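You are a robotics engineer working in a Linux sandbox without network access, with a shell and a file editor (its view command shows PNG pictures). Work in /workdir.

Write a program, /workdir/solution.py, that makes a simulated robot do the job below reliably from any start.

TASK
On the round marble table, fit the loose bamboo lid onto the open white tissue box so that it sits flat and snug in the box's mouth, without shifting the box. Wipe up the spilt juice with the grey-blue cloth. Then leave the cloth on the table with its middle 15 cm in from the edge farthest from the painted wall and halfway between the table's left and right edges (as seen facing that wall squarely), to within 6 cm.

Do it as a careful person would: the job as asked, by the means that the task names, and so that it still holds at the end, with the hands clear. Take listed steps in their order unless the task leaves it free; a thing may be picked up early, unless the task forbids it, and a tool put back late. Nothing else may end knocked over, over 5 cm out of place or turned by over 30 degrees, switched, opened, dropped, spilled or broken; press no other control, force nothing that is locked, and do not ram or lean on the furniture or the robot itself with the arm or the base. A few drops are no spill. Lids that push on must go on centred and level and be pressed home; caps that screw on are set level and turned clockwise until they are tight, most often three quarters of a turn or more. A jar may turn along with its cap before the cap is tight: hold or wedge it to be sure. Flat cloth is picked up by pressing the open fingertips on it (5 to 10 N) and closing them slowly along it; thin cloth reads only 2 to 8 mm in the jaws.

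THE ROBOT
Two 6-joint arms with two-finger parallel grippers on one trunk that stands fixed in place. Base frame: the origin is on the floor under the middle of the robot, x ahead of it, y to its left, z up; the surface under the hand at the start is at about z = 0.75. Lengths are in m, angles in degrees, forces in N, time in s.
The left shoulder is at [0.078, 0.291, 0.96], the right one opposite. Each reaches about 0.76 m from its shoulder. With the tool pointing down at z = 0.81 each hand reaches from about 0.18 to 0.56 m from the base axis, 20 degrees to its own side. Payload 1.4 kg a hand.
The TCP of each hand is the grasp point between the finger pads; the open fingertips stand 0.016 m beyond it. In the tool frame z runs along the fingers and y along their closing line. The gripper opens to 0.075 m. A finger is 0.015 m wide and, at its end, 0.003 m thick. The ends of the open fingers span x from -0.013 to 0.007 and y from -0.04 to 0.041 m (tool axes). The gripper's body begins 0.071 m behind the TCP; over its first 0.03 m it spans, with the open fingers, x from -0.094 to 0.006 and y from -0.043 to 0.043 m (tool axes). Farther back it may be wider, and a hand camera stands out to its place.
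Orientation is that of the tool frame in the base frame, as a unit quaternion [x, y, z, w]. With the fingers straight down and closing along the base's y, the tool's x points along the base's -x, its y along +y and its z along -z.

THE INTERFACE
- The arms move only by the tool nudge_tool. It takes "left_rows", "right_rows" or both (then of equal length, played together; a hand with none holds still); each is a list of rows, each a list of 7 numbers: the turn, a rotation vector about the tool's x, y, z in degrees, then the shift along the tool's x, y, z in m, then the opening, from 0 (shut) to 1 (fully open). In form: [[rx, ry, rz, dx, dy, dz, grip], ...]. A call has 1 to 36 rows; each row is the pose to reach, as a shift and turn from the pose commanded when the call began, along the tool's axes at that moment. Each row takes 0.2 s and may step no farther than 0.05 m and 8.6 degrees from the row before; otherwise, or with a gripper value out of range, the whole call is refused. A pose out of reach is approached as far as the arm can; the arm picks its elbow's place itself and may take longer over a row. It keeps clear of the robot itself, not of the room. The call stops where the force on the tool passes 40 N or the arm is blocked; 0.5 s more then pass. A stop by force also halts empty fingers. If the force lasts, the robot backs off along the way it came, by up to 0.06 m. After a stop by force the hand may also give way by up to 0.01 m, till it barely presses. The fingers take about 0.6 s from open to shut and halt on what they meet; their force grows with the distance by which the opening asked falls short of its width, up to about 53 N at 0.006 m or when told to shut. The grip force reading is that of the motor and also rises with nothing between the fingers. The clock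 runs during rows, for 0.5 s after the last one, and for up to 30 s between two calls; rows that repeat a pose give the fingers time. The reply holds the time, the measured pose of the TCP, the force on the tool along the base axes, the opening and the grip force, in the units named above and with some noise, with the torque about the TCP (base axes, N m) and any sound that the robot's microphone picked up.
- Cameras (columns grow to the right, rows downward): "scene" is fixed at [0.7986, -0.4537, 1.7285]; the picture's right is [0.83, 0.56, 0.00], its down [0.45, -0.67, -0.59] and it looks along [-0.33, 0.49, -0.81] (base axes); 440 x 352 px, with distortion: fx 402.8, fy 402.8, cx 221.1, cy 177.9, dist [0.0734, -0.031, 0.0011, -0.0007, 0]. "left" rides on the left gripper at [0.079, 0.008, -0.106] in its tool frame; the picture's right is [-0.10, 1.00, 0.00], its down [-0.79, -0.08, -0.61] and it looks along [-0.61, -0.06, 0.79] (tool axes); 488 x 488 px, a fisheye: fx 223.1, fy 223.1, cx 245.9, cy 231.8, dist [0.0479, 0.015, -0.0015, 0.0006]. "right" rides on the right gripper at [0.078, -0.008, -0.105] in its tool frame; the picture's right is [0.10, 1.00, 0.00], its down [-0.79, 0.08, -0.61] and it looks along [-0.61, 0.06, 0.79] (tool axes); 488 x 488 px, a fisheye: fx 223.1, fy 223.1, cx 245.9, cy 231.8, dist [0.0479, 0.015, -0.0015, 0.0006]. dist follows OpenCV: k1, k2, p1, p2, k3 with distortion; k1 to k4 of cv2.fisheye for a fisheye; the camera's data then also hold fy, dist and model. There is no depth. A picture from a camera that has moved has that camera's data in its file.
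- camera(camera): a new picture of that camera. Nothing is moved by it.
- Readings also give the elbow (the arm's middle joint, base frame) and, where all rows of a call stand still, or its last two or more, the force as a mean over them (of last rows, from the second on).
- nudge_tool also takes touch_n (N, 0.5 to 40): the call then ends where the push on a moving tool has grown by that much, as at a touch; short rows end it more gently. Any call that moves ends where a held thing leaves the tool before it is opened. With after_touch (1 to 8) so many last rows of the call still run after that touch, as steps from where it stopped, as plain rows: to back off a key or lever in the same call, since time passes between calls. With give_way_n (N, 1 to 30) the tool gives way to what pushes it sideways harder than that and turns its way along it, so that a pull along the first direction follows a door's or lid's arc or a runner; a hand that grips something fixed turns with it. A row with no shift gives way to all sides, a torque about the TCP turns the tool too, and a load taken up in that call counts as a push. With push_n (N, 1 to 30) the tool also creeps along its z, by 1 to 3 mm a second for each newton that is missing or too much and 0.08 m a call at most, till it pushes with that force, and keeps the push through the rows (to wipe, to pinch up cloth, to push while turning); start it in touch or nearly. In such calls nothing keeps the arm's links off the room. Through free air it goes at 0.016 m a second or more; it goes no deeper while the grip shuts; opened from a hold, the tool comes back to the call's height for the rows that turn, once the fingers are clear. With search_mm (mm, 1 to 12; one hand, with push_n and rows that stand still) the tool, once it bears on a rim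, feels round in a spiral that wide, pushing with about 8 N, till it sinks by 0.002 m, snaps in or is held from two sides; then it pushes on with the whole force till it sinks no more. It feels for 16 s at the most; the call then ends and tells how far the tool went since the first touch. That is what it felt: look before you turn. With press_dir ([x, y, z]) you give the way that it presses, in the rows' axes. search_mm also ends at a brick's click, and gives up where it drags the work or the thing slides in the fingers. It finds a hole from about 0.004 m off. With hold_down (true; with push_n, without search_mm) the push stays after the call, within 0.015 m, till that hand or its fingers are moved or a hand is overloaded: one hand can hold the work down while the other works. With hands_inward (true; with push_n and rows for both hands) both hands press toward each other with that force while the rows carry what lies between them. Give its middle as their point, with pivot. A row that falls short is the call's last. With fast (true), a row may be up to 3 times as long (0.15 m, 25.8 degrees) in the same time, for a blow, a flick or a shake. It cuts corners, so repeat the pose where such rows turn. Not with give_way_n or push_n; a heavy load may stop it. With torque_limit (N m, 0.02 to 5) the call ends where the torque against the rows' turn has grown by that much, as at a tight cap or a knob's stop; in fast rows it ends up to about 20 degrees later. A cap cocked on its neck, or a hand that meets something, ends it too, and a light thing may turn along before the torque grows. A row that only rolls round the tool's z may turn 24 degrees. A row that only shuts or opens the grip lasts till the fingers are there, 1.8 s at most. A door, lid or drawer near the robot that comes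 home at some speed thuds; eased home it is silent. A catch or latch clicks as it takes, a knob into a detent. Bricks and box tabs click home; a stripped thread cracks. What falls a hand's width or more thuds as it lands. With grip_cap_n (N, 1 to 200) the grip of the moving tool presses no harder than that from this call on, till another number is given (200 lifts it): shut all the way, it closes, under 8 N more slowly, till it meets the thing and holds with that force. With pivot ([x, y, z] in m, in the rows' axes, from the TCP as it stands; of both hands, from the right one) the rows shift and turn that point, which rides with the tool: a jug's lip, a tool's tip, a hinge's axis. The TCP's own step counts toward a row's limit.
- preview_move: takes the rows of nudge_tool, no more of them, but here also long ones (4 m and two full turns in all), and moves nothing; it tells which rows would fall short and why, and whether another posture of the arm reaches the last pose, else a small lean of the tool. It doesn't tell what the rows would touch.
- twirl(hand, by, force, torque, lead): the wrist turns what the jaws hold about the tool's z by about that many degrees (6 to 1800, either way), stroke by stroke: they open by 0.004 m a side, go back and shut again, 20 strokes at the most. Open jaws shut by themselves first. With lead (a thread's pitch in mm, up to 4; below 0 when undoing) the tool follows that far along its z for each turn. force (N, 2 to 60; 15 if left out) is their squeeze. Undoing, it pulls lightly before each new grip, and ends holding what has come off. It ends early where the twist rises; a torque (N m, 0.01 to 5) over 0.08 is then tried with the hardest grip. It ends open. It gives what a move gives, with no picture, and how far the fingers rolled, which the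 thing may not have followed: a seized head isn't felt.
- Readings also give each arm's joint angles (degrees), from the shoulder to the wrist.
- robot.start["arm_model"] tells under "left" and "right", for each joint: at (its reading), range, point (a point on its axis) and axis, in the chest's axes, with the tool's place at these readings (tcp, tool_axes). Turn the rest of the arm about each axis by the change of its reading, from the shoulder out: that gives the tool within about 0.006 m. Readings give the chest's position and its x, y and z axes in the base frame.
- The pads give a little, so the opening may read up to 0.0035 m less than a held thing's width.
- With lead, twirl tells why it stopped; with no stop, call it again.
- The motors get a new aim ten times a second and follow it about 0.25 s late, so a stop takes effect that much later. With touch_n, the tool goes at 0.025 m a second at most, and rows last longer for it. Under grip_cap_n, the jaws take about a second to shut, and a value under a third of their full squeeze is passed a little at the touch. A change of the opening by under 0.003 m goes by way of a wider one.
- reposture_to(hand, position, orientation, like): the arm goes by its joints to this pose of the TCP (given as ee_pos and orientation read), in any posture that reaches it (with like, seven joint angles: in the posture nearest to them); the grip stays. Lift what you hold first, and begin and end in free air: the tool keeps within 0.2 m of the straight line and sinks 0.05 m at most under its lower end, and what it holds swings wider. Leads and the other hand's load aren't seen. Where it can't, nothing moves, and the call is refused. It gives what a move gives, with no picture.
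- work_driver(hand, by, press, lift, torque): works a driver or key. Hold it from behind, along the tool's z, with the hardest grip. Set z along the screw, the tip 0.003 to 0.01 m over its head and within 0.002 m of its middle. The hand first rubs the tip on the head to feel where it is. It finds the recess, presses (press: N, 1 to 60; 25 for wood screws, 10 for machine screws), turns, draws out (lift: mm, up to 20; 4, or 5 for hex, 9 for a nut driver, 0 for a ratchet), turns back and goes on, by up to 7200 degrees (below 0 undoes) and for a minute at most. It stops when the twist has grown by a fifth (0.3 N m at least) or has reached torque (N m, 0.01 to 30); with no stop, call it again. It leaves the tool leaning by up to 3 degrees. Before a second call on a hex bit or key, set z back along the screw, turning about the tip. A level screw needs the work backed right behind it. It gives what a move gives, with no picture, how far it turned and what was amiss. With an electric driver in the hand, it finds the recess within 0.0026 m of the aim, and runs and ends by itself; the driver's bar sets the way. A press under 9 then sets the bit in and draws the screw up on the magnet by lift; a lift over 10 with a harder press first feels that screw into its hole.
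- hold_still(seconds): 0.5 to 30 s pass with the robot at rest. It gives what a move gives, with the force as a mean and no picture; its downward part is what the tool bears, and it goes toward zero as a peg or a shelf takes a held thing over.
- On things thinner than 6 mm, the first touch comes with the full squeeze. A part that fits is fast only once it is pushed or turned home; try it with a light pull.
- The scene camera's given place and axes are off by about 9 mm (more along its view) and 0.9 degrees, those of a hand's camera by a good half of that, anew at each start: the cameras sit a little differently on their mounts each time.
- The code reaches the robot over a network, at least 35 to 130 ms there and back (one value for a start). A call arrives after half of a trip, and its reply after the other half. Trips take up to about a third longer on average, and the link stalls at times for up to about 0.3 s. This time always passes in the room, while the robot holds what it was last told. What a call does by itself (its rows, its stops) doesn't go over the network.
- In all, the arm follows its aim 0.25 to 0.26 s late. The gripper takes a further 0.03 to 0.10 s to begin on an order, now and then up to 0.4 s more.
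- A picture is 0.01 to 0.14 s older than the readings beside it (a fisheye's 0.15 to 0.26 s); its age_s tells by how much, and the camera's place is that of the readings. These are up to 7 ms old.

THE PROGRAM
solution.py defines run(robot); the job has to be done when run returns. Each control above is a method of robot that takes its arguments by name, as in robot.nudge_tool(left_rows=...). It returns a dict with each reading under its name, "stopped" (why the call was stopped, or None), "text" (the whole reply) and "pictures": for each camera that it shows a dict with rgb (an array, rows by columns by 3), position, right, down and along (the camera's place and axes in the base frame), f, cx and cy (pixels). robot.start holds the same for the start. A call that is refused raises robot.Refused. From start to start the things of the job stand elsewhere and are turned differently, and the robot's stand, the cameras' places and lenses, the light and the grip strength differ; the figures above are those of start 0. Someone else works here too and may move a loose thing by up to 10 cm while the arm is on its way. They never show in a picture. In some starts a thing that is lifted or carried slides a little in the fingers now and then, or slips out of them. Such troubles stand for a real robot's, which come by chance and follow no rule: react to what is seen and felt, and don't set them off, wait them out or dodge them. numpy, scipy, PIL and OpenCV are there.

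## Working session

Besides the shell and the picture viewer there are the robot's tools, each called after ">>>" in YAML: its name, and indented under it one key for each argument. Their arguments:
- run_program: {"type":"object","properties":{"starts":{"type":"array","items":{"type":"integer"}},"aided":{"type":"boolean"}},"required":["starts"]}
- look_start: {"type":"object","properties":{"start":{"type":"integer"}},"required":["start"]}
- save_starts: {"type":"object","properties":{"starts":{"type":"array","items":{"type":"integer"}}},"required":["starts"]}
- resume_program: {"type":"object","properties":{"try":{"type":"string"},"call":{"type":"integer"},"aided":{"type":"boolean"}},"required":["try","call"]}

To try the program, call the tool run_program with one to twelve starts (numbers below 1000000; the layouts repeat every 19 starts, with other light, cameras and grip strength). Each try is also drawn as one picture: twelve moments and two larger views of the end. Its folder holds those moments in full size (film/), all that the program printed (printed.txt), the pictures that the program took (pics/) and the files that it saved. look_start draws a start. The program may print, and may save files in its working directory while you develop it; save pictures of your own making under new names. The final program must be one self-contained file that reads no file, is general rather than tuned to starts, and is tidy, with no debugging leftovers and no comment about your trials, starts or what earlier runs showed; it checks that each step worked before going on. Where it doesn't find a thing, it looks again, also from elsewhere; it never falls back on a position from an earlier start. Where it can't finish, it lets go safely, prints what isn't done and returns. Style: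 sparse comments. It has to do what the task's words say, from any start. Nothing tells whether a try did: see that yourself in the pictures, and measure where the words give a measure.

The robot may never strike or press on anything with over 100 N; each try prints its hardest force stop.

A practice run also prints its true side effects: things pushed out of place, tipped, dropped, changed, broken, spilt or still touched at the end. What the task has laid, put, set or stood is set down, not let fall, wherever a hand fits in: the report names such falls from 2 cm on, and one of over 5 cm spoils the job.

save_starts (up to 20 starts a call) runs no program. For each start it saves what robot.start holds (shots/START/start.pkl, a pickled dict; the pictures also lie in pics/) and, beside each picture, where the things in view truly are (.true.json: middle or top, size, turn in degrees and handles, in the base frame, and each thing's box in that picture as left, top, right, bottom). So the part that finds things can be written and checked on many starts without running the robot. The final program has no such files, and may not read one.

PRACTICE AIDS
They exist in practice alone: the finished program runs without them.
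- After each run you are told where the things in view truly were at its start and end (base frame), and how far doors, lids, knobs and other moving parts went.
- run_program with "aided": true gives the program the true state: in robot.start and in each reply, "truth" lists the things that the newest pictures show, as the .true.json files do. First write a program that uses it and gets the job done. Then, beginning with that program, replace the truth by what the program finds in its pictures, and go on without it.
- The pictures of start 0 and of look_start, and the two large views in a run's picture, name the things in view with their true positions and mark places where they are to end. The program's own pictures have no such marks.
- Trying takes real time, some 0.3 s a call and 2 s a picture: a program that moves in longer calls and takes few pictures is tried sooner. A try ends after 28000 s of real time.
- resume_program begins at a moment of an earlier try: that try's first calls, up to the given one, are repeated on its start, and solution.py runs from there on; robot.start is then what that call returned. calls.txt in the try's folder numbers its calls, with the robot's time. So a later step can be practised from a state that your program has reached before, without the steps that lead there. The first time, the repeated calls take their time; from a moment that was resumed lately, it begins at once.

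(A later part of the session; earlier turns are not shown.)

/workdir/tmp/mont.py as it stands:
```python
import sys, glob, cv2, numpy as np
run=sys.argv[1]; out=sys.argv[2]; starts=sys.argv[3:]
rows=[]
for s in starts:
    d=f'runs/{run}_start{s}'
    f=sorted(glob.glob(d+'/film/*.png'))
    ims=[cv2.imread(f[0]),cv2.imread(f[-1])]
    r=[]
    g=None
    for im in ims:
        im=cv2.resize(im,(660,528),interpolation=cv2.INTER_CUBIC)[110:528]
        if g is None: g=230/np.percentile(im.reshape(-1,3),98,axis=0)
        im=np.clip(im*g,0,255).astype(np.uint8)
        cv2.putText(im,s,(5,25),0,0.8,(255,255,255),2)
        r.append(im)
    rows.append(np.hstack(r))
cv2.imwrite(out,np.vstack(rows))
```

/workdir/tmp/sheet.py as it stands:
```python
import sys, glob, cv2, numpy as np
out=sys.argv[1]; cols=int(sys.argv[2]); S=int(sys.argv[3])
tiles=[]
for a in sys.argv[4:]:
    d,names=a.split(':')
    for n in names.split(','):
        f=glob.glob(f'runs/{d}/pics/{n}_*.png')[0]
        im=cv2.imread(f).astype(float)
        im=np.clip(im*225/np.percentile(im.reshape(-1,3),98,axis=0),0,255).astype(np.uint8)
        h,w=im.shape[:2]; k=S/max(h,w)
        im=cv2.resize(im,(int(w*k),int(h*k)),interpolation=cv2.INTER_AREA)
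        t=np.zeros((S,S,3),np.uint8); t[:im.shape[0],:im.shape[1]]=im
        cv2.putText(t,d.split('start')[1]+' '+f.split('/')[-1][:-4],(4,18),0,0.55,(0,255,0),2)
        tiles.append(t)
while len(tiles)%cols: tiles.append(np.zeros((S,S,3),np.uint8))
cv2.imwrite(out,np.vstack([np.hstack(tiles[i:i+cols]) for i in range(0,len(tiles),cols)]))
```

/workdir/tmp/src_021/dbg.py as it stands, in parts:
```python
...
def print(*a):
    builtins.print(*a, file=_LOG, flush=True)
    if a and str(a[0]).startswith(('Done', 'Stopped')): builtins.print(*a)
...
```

View /workdir/tmp/s1.png

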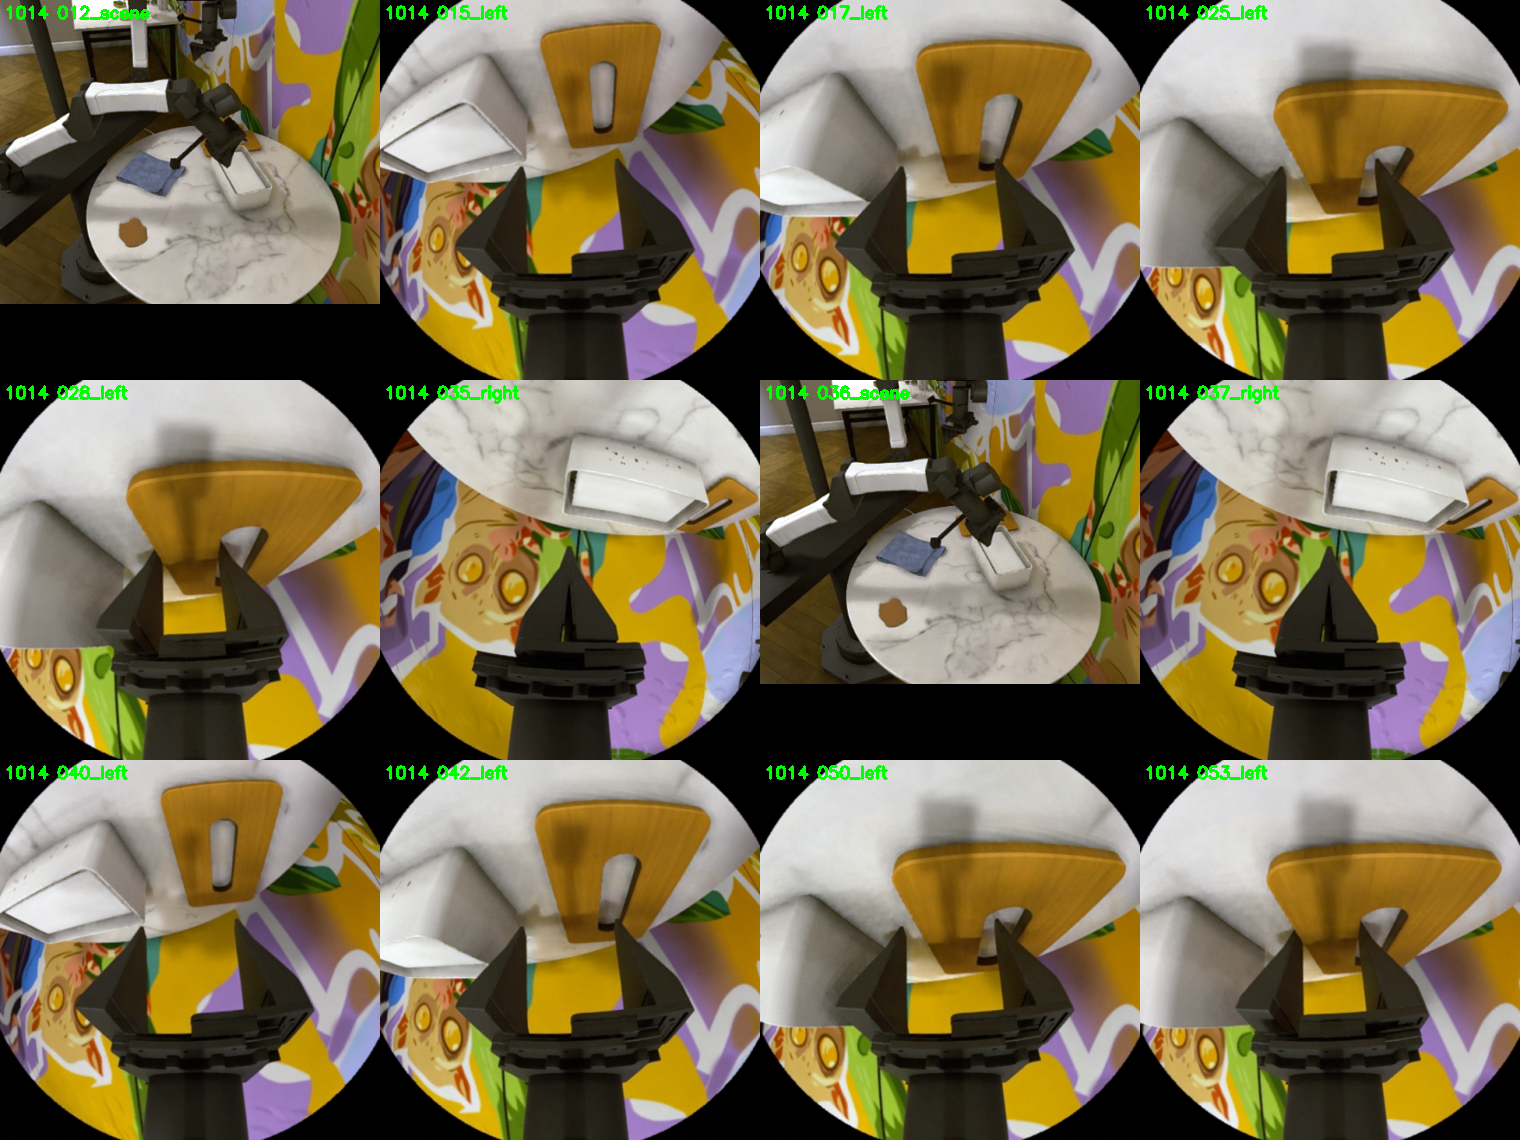

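View /workdir/tmp/s2.png

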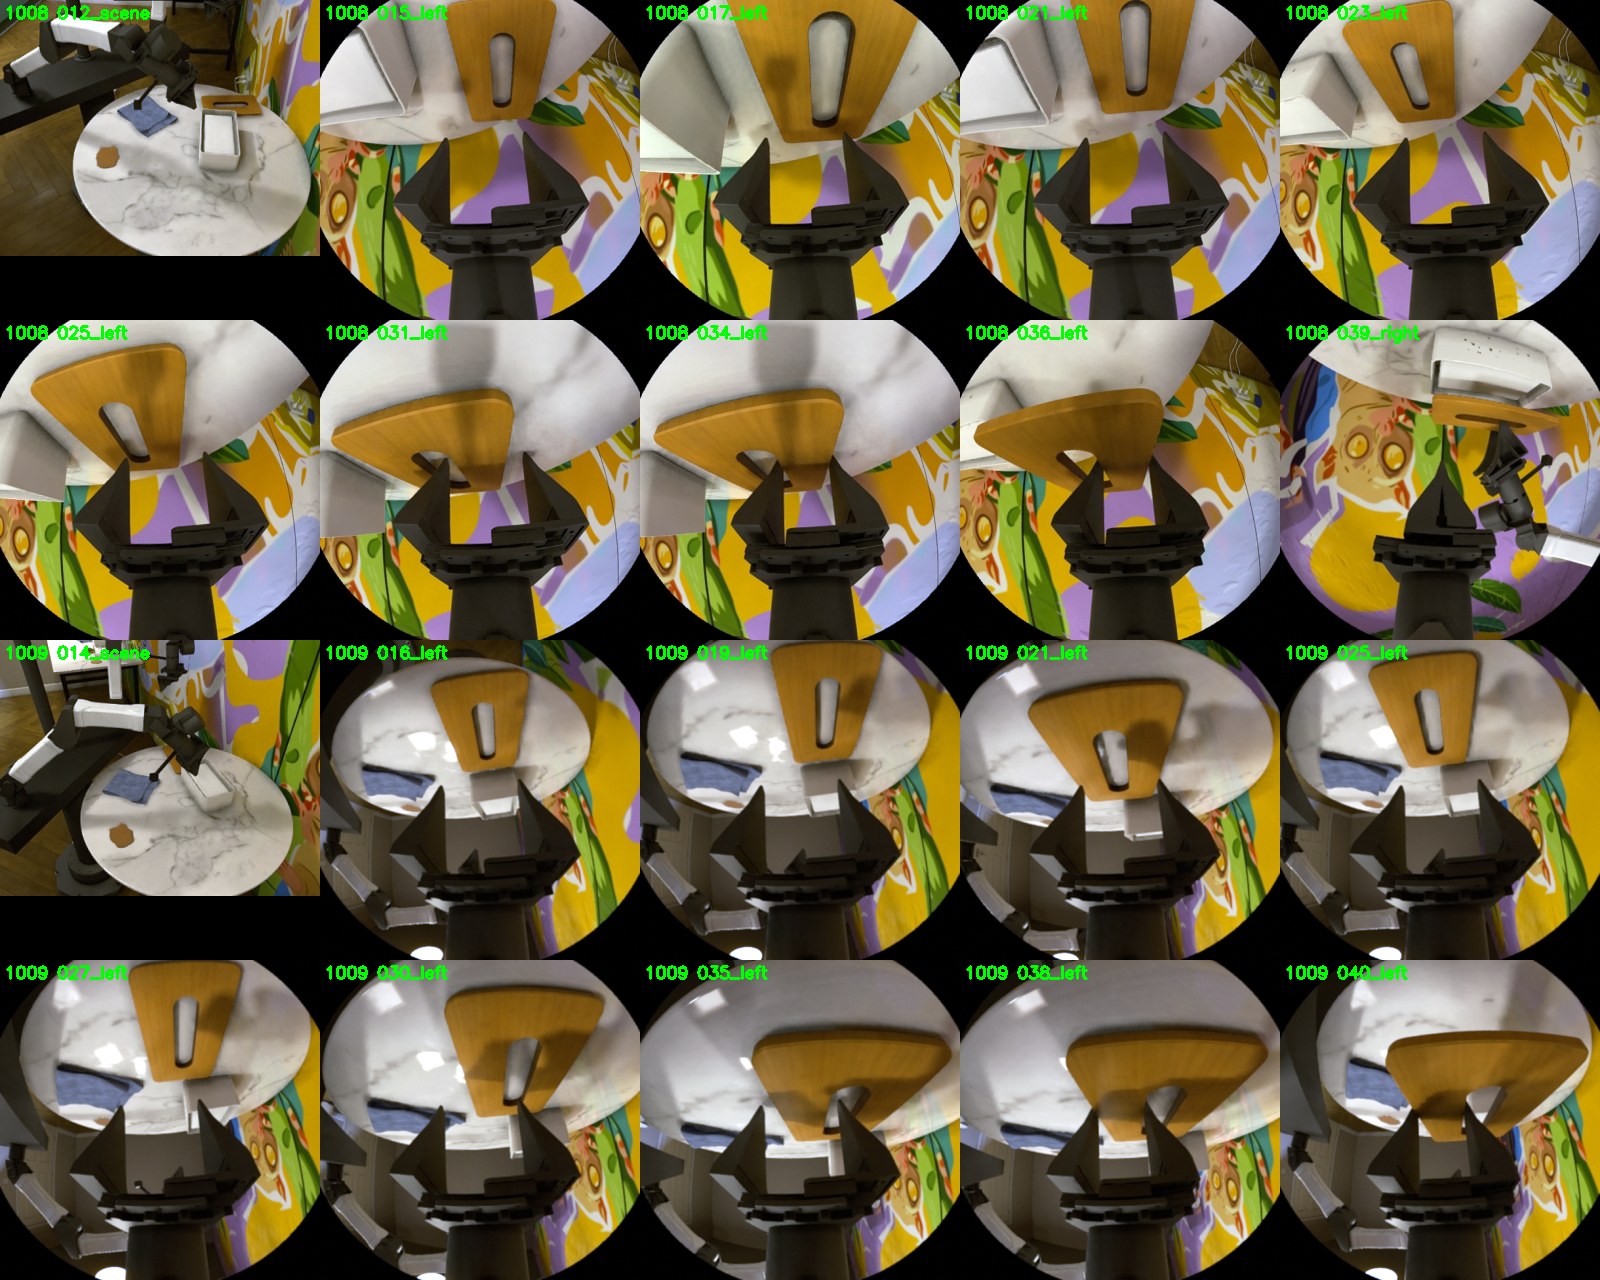

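```bash
cd /workdir; cat > tmp/sheetc.py <<'EOF'
import sys, glob, cv2, numpy as np
out=sys.argv[1]; cols=int(sys.argv[2]); x0,y0,x1,y1=map(int,sys.argv[3].split(',')); k=float(sys.argv[4])
tiles=[]
for a in sys.argv[5:]:
    d,names=a.split(':')
    for n in names.split(','):
        f=glob.glob(f'runs/{d}/pics/{n}_*.png')[0]
        im=cv2.imread(f).astype(float)
        im=np.clip(im*225/np.percentile(im.reshape(-1,3),98,axis=0),0,255).astype(np.uint8)[y0:y1,x0:x1]
        t=cv2.resize(im,None,fx=k,fy=k,interpolation=cv2.INTER_CUBIC)
        cv2.putText(t,d.split('start')[1]+' '+f.split('/')[-1][:-4],(4,18),0,0.55,(0,160,0),2)
        tiles.append(t)
while len(tiles)%cols: tiles.append(np.zeros_like(tiles[0]))
cv2.imwrite(out,np.vstack([np.hstack(tiles[i:i+cols]) for i in range(0,len(tiles),cols)]))
EOF
python tmp/sheetc.py tmp/s1.png 4 190,30,450,230 1.5 026_start1012:047,053,057,061,067,070,074,078,081,085,090 026_start1016:041,048,051,055,059,062,069,072,076,080,083,087,092
python tmp/sheet.py tmp/s2.png 4 400 026_start1007:103,116,126,155 026_start1008:106,119,129,157 026_start1009:116,129,140,168 026_start1012:128,140,149,178
```

```text
(no output)
```

View /workdir/tmp/s1.png

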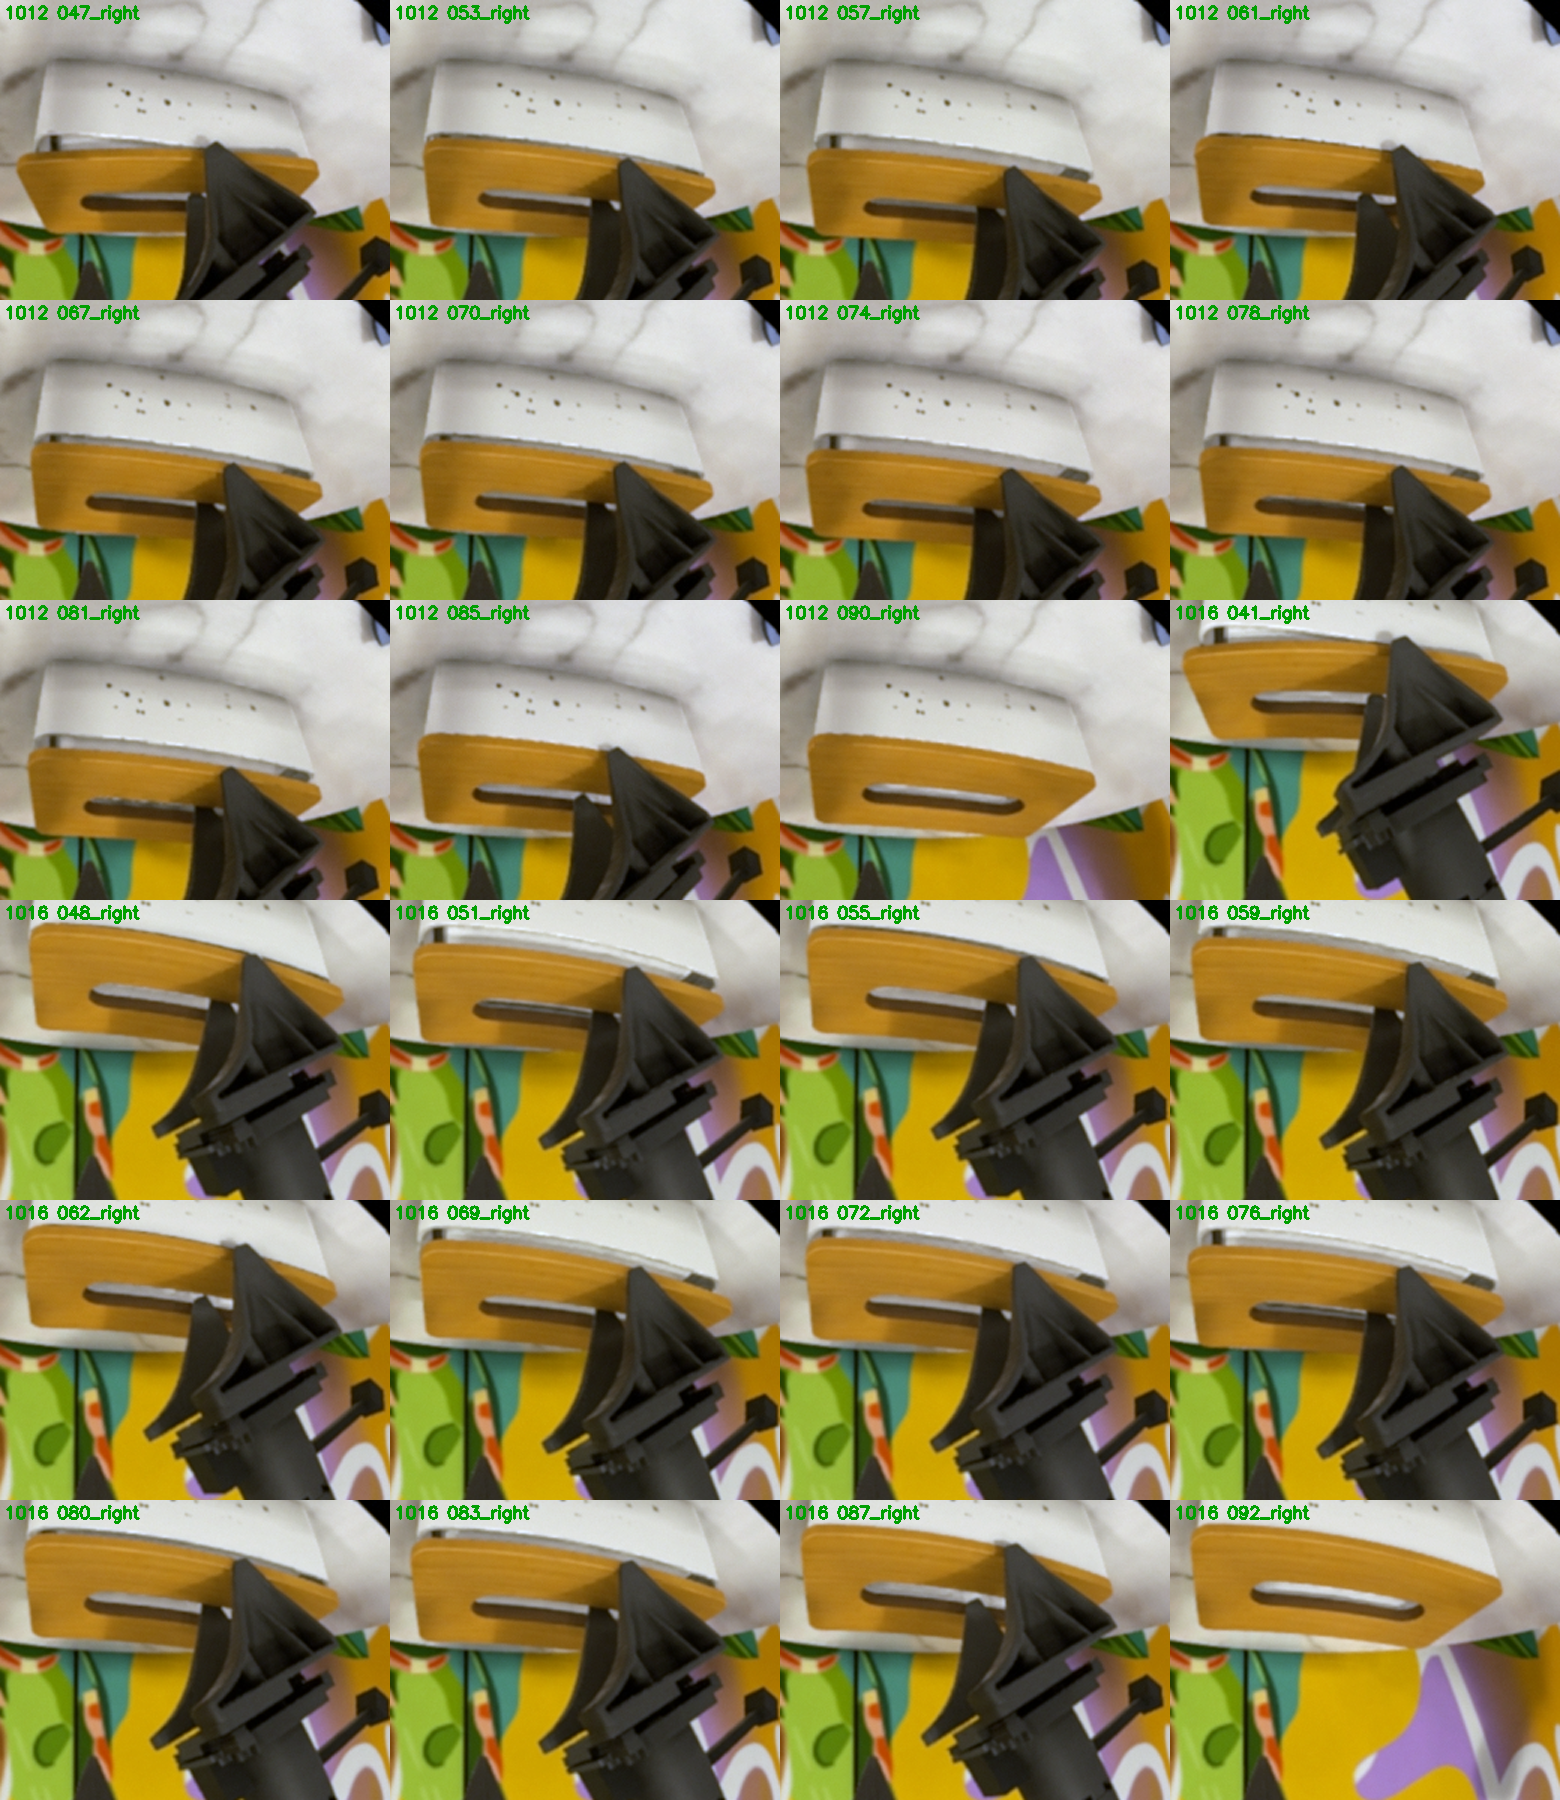

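View /workdir/tmp/s2.png

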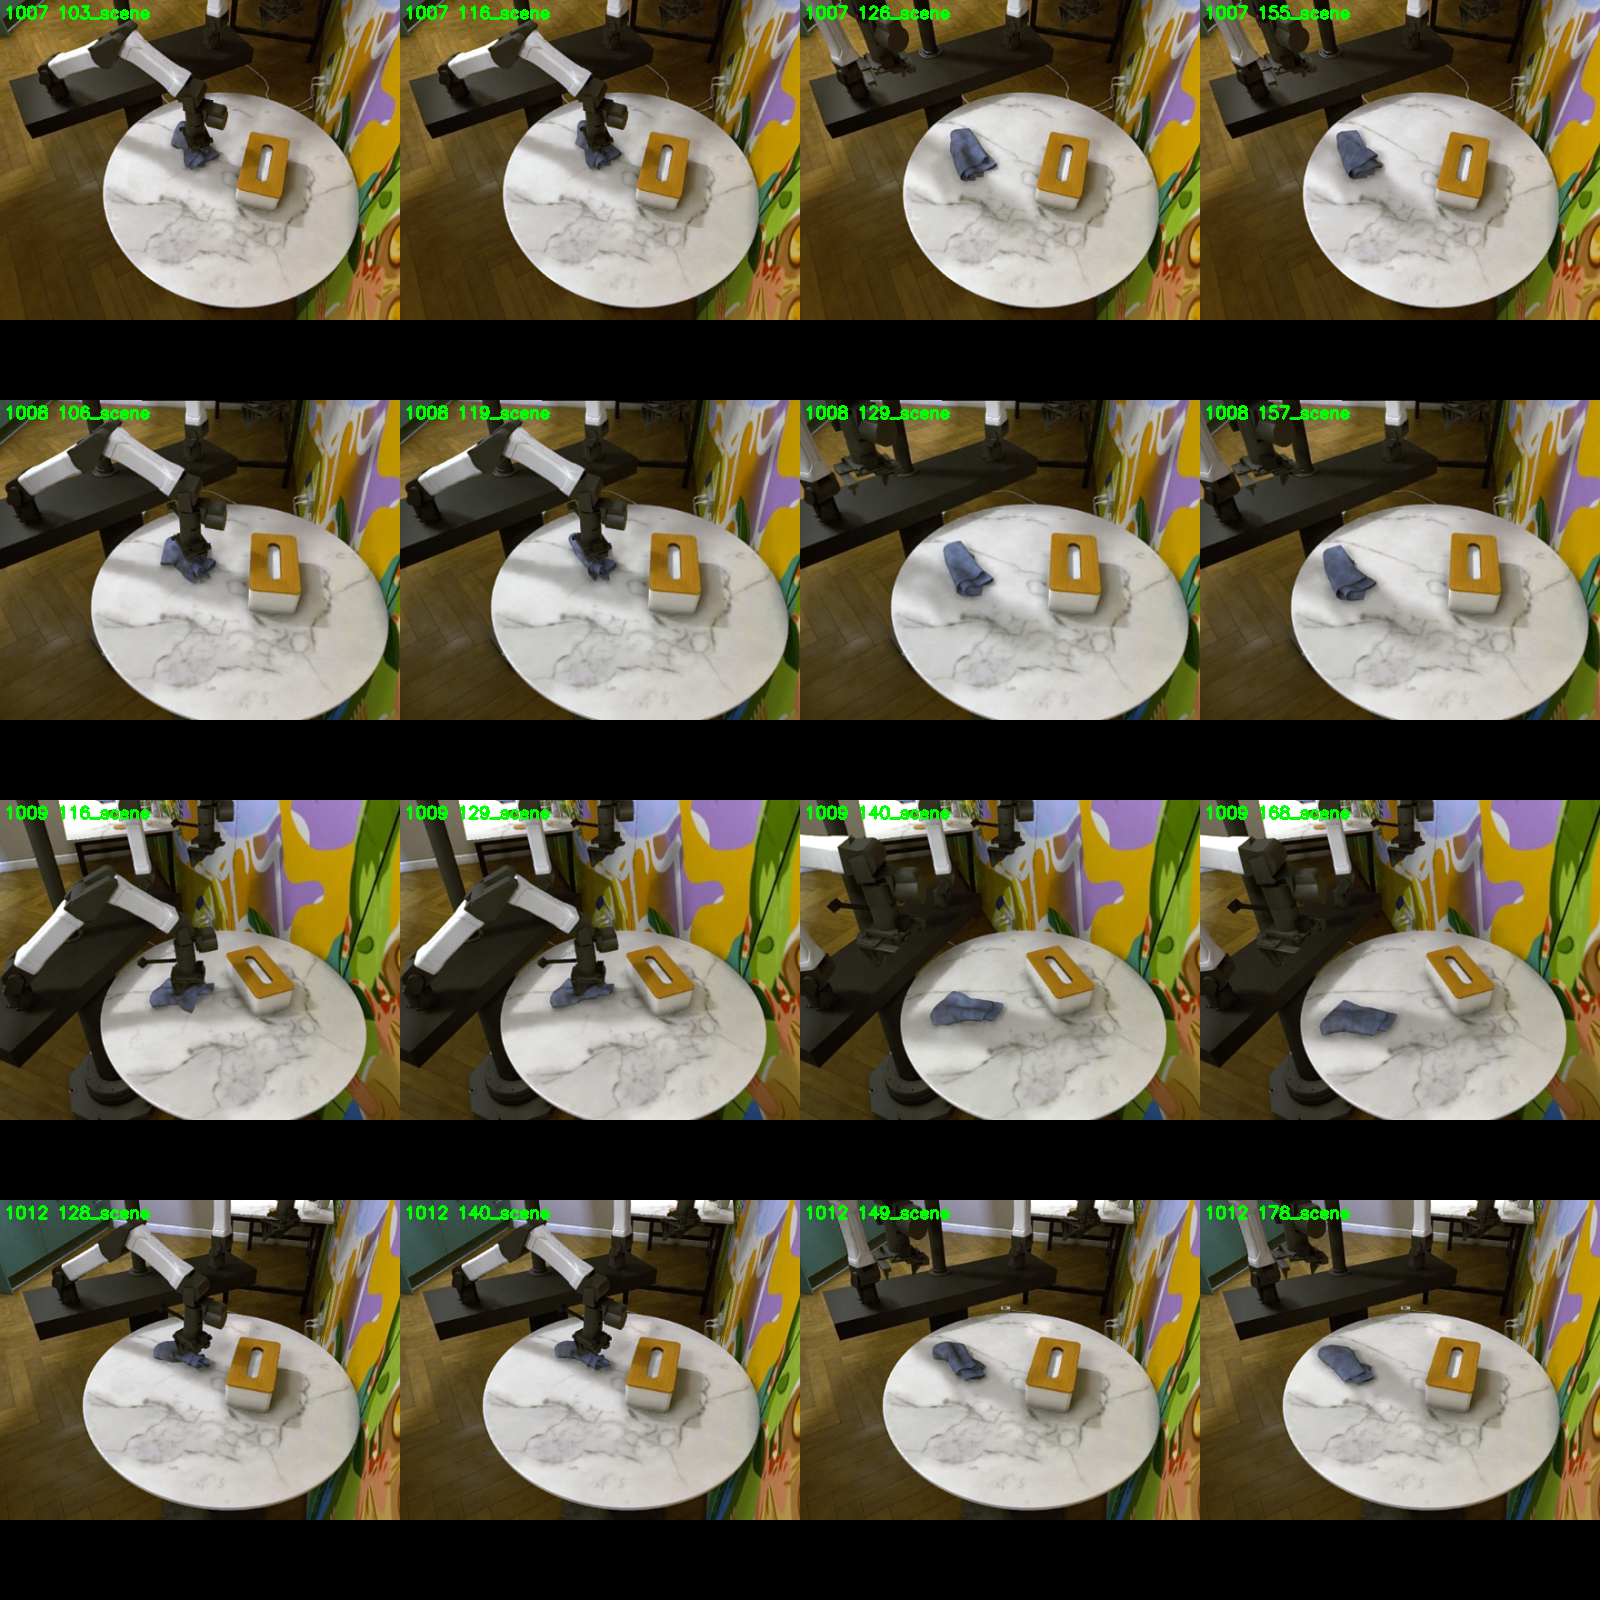

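>>> run_program:
  starts: [1017,1018,1019,1020,1021,1022,1023,1024,1025,2013]

```text
start 1017: the program ran to its end; ended at 204 s after 126 calls; force stops 0; side effects: none; picture: runs/027_start1017/film.png
truly, at the start (base frame, m): bamboo lid middle [0.39, 0.285, 0.756], turned -31.0 degrees; mouth top [0.595, 0.113, 0.827], turned -45.0 degrees; microfibre cloth middle [0.303, 0.016, 0.757], its own corners [[0.385, -0.056, 0.772], [0.407, -0.051, 0.753], [0.406, -0.053, 0.757], [0.381, -0.056, 0.757]], 26% lying open; round marble table top [0.533, 0.038, 0.75], turned -45.0 degrees; tissue middle [0.592, 0.111, 0.818], its own corners [[0.497, 0.147, 0.818], [0.629, 0.016, 0.818], [0.629, 0.016, 0.819], [0.497, 0.147, 0.819]], 55% lying open
truly, at the end (base frame, m): bamboo lid middle [0.593, 0.113, 0.834], turned -45.0 degrees; mouth top [0.595, 0.113, 0.827], turned -45.0 degrees; microfibre cloth middle [0.364, -0.145, 0.767], its own corners [[0.423, -0.125, 0.751], [0.44, -0.09, 0.752], [0.437, -0.098, 0.751], [0.414, -0.117, 0.751]], 17% lying open; round marble table top [0.533, 0.038, 0.75], turned -45.0 degrees
Done: the lid is seated, the juice is gone and the cloth lies 1.5 cm from its place.

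start 1018: the program ran to its end; ended at 205 s after 132 calls; force stops 0; side effects: none; picture: runs/027_start1018/film.png
truly, at the start (base frame, m): bamboo lid middle [0.411, 0.286, 0.756], turned -28.0 degrees; mouth top [0.595, 0.113, 0.827], turned -45.0 degrees; microfibre cloth middle [0.303, 0.016, 0.757], its own corners [[0.385, -0.056, 0.772], [0.407, -0.051, 0.753], [0.406, -0.053, 0.757], [0.381, -0.056, 0.757]], 26% lying open; round marble table top [0.533, 0.038, 0.75], turned -45.0 degrees; tissue middle [0.592, 0.111, 0.818], its own corners [[0.497, 0.147, 0.818], [0.629, 0.016, 0.818], [0.629, 0.016, 0.819], [0.497, 0.147, 0.819]], 55% lying open; tissue stack middle [0.595, 0.113, 0.786], turned -45.0 degrees; tissue box middle [0.595, 0.113, 0.791], turned -45.0 degrees
truly, at the end (base frame, m): bamboo lid middle [0.595, 0.114, 0.834], turned -44.0 degrees; mouth top [0.595, 0.113, 0.827], turned -45.0 degrees; microfibre cloth middle [0.355, -0.143, 0.768], its own corners [[0.396, -0.099, 0.752], [0.397, -0.065, 0.751], [0.401, -0.071, 0.751], [0.385, -0.097, 0.751]], 16% lying open; round marble table top [0.533, 0.038, 0.75], turned -45.0 degrees
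Done: the lid is seated, the juice is gone and the cloth lies 0.8 cm from its place.

start 1019: the program ran to its end; ended at 203 s after 130 calls; force stops 0; side effects: none; picture: runs/027_start1019/film.png
truly, at the start (base frame, m): bamboo lid middle [0.45, 0.26, 0.756], turned 133.0 degrees; mouth top [0.63, 0.078, 0.827], turned -45.0 degrees; microfibre cloth middle [0.338, -0.019, 0.757], its own corners [[0.42, -0.092, 0.772], [0.443, -0.087, 0.753], [0.441, -0.088, 0.757], [0.416, -0.091, 0.757]], 26% lying open; round marble table top [0.568, 0.003, 0.75], turned -45.0 degrees; tissue middle [0.628, 0.076, 0.818], its own corners [[0.532, 0.111, 0.818], [0.665, -0.019, 0.818], [0.665, -0.019, 0.819], [0.532, 0.111, 0.819]], 55% lying open; tissue stack middle [0.63, 0.078, 0.786], turned -45.0 degrees; tissue box middle [0.63, 0.078, 0.791], turned -45.0 degrees
truly, at the end (base frame, m): bamboo lid middle [0.632, 0.079, 0.834], turned 135.0 degrees; mouth top [0.63, 0.078, 0.827], turned -45.0 degrees; microfibre cloth middle [0.393, -0.186, 0.766], its own corners [[0.432, -0.108, 0.751], [0.428, -0.107, 0.753], [0.427, -0.117, 0.754], [0.416, -0.139, 0.754]], 16% lying open; round marble table top [0.568, 0.003, 0.75], turned -45.0 degrees
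Done: the lid is seated, the juice is gone and the cloth lies 1.4 cm from its place.

start 1020: the program ran to its end; ended at 169 s after 104 calls; force stops 0; side effects: none; picture: runs/027_start1020/film.png
truly, at the start (base frame, m): bamboo lid middle [0.372, 0.269, 0.756], turned 148.0 degrees; mouth top [0.595, 0.113, 0.827], turned -45.0 degrees; microfibre cloth middle [0.303, 0.016, 0.757], its own corners [[0.385, -0.056, 0.772], [0.407, -0.051, 0.753], [0.406, -0.053, 0.757], [0.381, -0.056, 0.757]], 26% lying open; round marble table top [0.533, 0.038, 0.75], turned -45.0 degrees; tissue middle [0.592, 0.111, 0.818], its own corners [[0.497, 0.147, 0.818], [0.629, 0.016, 0.818], [0.629, 0.016, 0.819], [0.497, 0.147, 0.819]], 55% lying open
truly, at the end (base frame, m): bamboo lid middle [0.595, 0.113, 0.834], turned 136.0 degrees; mouth top [0.595, 0.113, 0.827], turned -45.0 degrees; microfibre cloth middle [0.366, -0.127, 0.767], its own corners [[0.417, -0.099, 0.751], [0.448, -0.082, 0.752], [0.443, -0.086, 0.751], [0.417, -0.097, 0.753]], 16% lying open; round marble table top [0.533, 0.038, 0.75], turned -45.0 degrees
Done: the lid is seated, the juice is gone and the cloth lies 1.3 cm from its place.

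start 1021: the program ran to its end; ended at 172 s after 105 calls; force stops 0; side effects: none; picture: runs/027_start1021/film.png
truly, at the start (base frame, m): bamboo lid middle [0.409, 0.278, 0.756], turned 126.0 degrees; mouth top [0.595, 0.113, 0.827], turned -45.0 degrees; microfibre cloth middle [0.303, 0.016, 0.757], its own corners [[0.385, -0.057, 0.772], [0.407, -0.052, 0.753], [0.406, -0.053, 0.757], [0.381, -0.056, 0.757]], 26% lying open; round marble table top [0.533, 0.038, 0.75], turned -45.0 degrees; tissue middle [0.592, 0.111, 0.818], its own corners [[0.497, 0.146, 0.818], [0.629, 0.016, 0.818], [0.629, 0.016, 0.819], [0.497, 0.146, 0.819]], 55% lying open
truly, at the end (base frame, m): bamboo lid middle [0.597, 0.113, 0.834], turned 135.0 degrees; mouth top [0.595, 0.113, 0.827], turned -45.0 degrees; microfibre cloth middle [0.34, -0.119, 0.764], its own corners [[0.394, -0.065, 0.751], [0.396, -0.033, 0.753], [0.402, -0.045, 0.751], [0.382, -0.062, 0.753]], 17% lying open; round marble table top [0.533, 0.038, 0.75], turned -45.0 degrees
Done: the lid is seated, the juice is gone and the cloth lies 2.7 cm from its place.

start 1022: the program ran to its end; ended at 192 s after 121 calls; force stops 0; side effects: none; picture: runs/027_start1022/film.png
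truly, at the start (base frame, m): bamboo lid middle [0.425, 0.332, 0.756], turned 49.0 degrees; mouth top [0.595, 0.113, 0.827], turned -45.0 degrees; microfibre cloth middle [0.303, 0.016, 0.757], its own corners [[0.385, -0.056, 0.772], [0.407, -0.051, 0.753], [0.406, -0.053, 0.757], [0.381, -0.056, 0.757]], 26% lying open; round marble table top [0.533, 0.038, 0.75], turned -45.0 degrees; tissue middle [0.592, 0.111, 0.818], its own corners [[0.497, 0.147, 0.818], [0.629, 0.016, 0.818], [0.629, 0.016, 0.819], [0.497, 0.147, 0.819]], 55% lying open
truly, at the end (base frame, m): bamboo lid middle [0.596, 0.112, 0.834], turned -44.0 degrees; mouth top [0.594, 0.113, 0.827], turned -45.0 degrees; microfibre cloth middle [0.359, -0.138, 0.765], its own corners [[0.408, -0.099, 0.751], [0.426, -0.079, 0.751], [0.426, -0.087, 0.751], [0.403, -0.103, 0.753]], 17% lying open; round marble table top [0.533, 0.038, 0.75], turned -45.0 degrees
Done: the lid is seated, the juice is gone and the cloth lies 0.6 cm from its place.

start 1023: the program ran to its end; ended at 175 s after 103 calls; force stops 0; side effects: none; picture: runs/027_start1023/film.png
truly, at the start (base frame, m): bamboo lid middle [0.487, 0.274, 0.756], turned 50.0 degrees; mouth top [0.63, 0.078, 0.827], turned -45.0 degrees; microfibre cloth middle [0.338, -0.019, 0.757], its own corners [[0.42, -0.092, 0.772], [0.443, -0.087, 0.753], [0.441, -0.088, 0.757], [0.416, -0.091, 0.757]], 26% lying open; round marble table top [0.568, 0.003, 0.75], turned -45.0 degrees
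truly, at the end (base frame, m): bamboo lid middle [0.631, 0.078, 0.834], turned -45.0 degrees; mouth top [0.63, 0.078, 0.827], turned -45.0 degrees; microfibre cloth middle [0.384, -0.164, 0.766], its own corners [[0.437, -0.115, 0.751], [0.432, -0.079, 0.753], [0.446, -0.098, 0.751], [0.428, -0.117, 0.754]], 17% lying open; round marble table top [0.568, 0.003, 0.75], turned -45.0 degrees
Done: the lid is seated, the juice is gone and the cloth lies 0.5 cm from its place.

start 1024: the program ran to its end; ended at 204 s after 134 calls; force stops 0; side effects: none; picture: runs/027_start1024/film.png
truly, at the start (base frame, m): bamboo lid middle [0.4, 0.277, 0.756], turned 33.0 degrees; mouth top [0.595, 0.113, 0.827], turned -45.0 degrees; microfibre cloth middle [0.303, 0.016, 0.757], its own corners [[0.385, -0.056, 0.772], [0.407, -0.051, 0.753], [0.406, -0.053, 0.757], [0.381, -0.056, 0.757]], 26% lying open; round marble table top [0.533, 0.038, 0.75], turned -45.0 degrees; tissue middle [0.592, 0.111, 0.818], its own corners [[0.497, 0.147, 0.818], [0.629, 0.016, 0.818], [0.629, 0.016, 0.819], [0.497, 0.147, 0.819]], 55% lying open; tissue stack middle [0.595, 0.113, 0.786], turned -45.0 degrees; tissue box middle [0.595, 0.113, 0.791], turned -45.0 degrees
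truly, at the end (base frame, m): bamboo lid middle [0.595, 0.112, 0.834], turned -45.0 degrees; mouth top [0.595, 0.113, 0.827], turned -45.0 degrees; microfibre cloth middle [0.35, -0.13, 0.766], its own corners [[0.404, -0.084, 0.752], [0.422, -0.068, 0.751], [0.421, -0.074, 0.751], [0.399, -0.088, 0.755]], 16% lying open; round marble table top [0.533, 0.038, 0.75], turned -45.0 degrees
Done: the lid is seated, the juice is gone and the cloth lies 0.7 cm from its place.

start 1025: the program ran to its end; ended at 200 s after 131 calls; force stops 0; side effects: none; picture: runs/027_start1025/film.png
truly, at the start (base frame, m): bamboo lid middle [0.436, 0.248, 0.756], turned 44.0 degrees; mouth top [0.595, 0.043, 0.827], turned -45.0 degrees; microfibre cloth middle [0.303, -0.054, 0.757], its own corners [[0.385, -0.127, 0.772], [0.407, -0.122, 0.753], [0.406, -0.123, 0.757], [0.381, -0.126, 0.757]], 26% lying open; round marble table top [0.533, -0.033, 0.75], turned -45.0 degrees; tissue middle [0.592, 0.04, 0.818], its own corners [[0.497, 0.076, 0.818], [0.629, -0.055, 0.818], [0.629, -0.055, 0.819], [0.497, 0.076, 0.819]], 55% lying open; tissue stack middle [0.595, 0.043, 0.786], turned -45.0 degrees; tissue box middle [0.595, 0.043, 0.791], turned -45.0 degrees
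truly, at the end (base frame, m): bamboo lid middle [0.595, 0.043, 0.834], turned -45.0 degrees; mouth top [0.595, 0.043, 0.827], turned -45.0 degrees; microfibre cloth middle [0.351, -0.226, 0.767], its own corners [[0.394, -0.186, 0.751], [0.402, -0.149, 0.752], [0.399, -0.154, 0.751], [0.378, -0.178, 0.751]], 17% lying open; round marble table top [0.533, -0.033, 0.75], turned -45.0 degrees
Done: the lid is seated, the juice is gone and the cloth lies 1.4 cm from its place.

start 2013: the program ran to its end; ended at 156 s after 99 calls; force stops 0; side effects: none; picture: runs/027_start2013/film.png
truly, at the start (base frame, m): bamboo lid middle [0.436, 0.248, 0.756], turned 44.0 degrees; mouth top [0.595, 0.043, 0.827], turned -45.0 degrees; microfibre cloth middle [0.303, -0.054, 0.757], its own corners [[0.385, -0.127, 0.772], [0.407, -0.122, 0.753], [0.406, -0.123, 0.757], [0.381, -0.126, 0.757]], 26% lying open; round marble table top [0.533, -0.033, 0.75], turned -45.0 degrees; tissue middle [0.592, 0.04, 0.818], its own corners [[0.497, 0.076, 0.818], [0.629, -0.055, 0.818], [0.629, -0.055, 0.819], [0.497, 0.076, 0.819]], 55% lying open; tissue stack middle [0.595, 0.043, 0.786], turned -45.0 degrees; tissue box middle [0.595, 0.043, 0.791], turned -45.0 degrees
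truly, at the end (base frame, m): bamboo lid middle [0.594, 0.043, 0.834], turned -44.0 degrees; mouth top [0.595, 0.043, 0.827], turned -45.0 degrees; microfibre cloth middle [0.359, -0.193, 0.765], its own corners [[0.395, -0.131, 0.751], [0.393, -0.096, 0.753], [0.4, -0.107, 0.751], [0.387, -0.132, 0.753]], 17% lying open; round marble table top [0.533, -0.033, 0.75], turned -45.0 degrees
Done: the lid is seated, the juice is gone and the cloth lies 2.3 cm from its place.
```

```bash
cd /workdir; python - <<'EOF'
import numpy as np
d={1017:((.593,.113),(.595,.113),(.364,-.145),(.533,.038)),1018:((.595,.114),(.595,.113),(.355,-.143),(.533,.038)),
1019:((.632,.079),(.63,.078),(.393,-.186),(.568,.003)),1020:((.595,.113),(.595,.113),(.366,-.127),(.533,.038)),
1021:((.597,.113),(.595,.113),(.34,-.119),(.533,.038)),1022:((.596,.112),(.594,.113),(.359,-.138),(.533,.038)),
1023:((.631,.078),(.63,.078),(.384,-.164),(.568,.003)),1024:((.595,.112),(.595,.113),(.35,-.13),(.533,.038)),
1025:((.595,.043),(.595,.043),(.351,-.226),(.533,-.033)),2013:((.594,.043),(.595,.043),(.359,-.193),(.533,-.033))}
for s,(l,m,c,t) in d.items():
    print(s,'lid off %.1f mm'%(1000*np.linalg.norm(np.subtract(l,m))),'cloth off %.1f cm'%(100*np.linalg.norm(np.subtract(c,t)+.179)))
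EOF
for s in 1017 1018 1019 1020 1021 1022 1023 1024 1025 2013; do echo == $s; ls runs/027_start$s/pics | grep png | sed 's/.png//; s/_scene/S/; s/_left/L/; s/_right/R/' | tr '\n' ' '; echo; done
python tmp/mont.py 027 tmp/m027a.png 1017 1018 1019 1020; python tmp/mont.py 027 tmp/m027b.png 1021 1022 1023; python tmp/mont.py 027 tmp/m027c.png 1024 1025 2013
```

```text
1017 lid off 2.0 mm cloth off 1.1 cm
1018 lid off 1.0 mm cloth off 0.2 cm
1019 lid off 2.2 mm cloth off 1.1 cm
1020 lid off 0.0 mm cloth off 1.8 cm
1021 lid off 2.0 mm cloth off 2.6 cm
1022 lid off 2.2 mm cloth off 0.6 cm
1023 lid off 1.0 mm cloth off 1.3 cm
1024 lid off 1.0 mm cloth off 1.2 cm
1025 lid off 0.0 mm cloth off 1.4 cm
2013 lid off 1.0 mm cloth off 2.0 cm
== 1017
000L 000R 000S 001S 002S 006R 010R 011R 012S 014L 017L 024L 026L 029L 031R 035R 039R 042R 049R 052R 056R 059R 064R 067S 068S 069S 070S 073S 075R 077R 101S 113S 123S 126S 128R 130R 151S 
== 1018
000L 000R 000S 001S 002S 006R 012R 013R 014S 016L 019L 022L 025L 030L 033L 035L 038R 041R 045R 049R 055R 059R 062R 068R 070S 071S 072S 073S 076S 078R 080R 106S 119S 129S 132S 134R 136R 156S 
== 1019
000L 000R 000S 001S 002S 007R 011R 012R 013S 015L 018L 020L 026L 029L 031L 034R 037R 041R 045R 051R 054R 058R 062R 067R 069S 070S 071S 072S 075S 077R 079R 104S 117S 127S 130S 132R 134R 154S 
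== 1020
000L 000R 000S 001S 002S 006R 010R 011R 012S 014S 017L 020L 022L 028L 030L 033L 035R 039R 042R 046R 052R 055R 059R 062R 067R 070S 071S 072S 073S 076S 078R 080R 104S 116S 126S 
== 1021
000L 000R 000S 001S 002S 006R 010R 011R 012S 015L 017L 021L 023L 029L 031L 034L 036R 040R 044R 047R 053R 057R 061R 066R 068S 069S 070S 071S 074S 076R 078R 104S 117S 127S 
== 1022
000L 000R 000S 001S 002S 006R 010R 011R 012S 014L 017L 019L 026L 029L 031L 034R 037R 041R 044R 051R 054R 058R 062R 068R 071R 075R 078R 082R 087R 089S 090S 091S 092S 095S 097R 099R 124S 135S 145S 
== 1023
000L 000R 000S 001S 002S 006R 010R 011R 012S 015L 017L 020L 025L 028L 030L 033R 036R 040R 044R 050R 053R 057R 061R 066R 068S 069S 070S 071S 074S 076R 078R 103S 115S 125S 
== 1024
000L 000R 000S 001S 002S 006R 011R 012R 013S 015L 018L 023L 026L 028L 031R 034R 038R 042R 048R 051R 055R 058R 062R 066R 071R 073S 074S 075S 076S 079S 081R 083R 108S 120S 130S 133S 135R 137R 159S 
== 1025
000L 000R 000S 001S 002S 006R 012R 013R 014S 016L 019L 026L 029L 031L 034R 037R 041R 045R 051R 054R 058R 062R 067R 069S 070S 071S 072S 075S 077R 079R 104S 116S 126S 129S 131R 133R 156S 
== 2013
000L 000R 000S 001S 002S 006R 010R 011R 012S 014L 017L 024L 026L 028L 031R 034R 038R 042R 048R 051R 055R 060R 062S 063S 064S 065S 068S 070R 072R 097S 109S 119S 
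```

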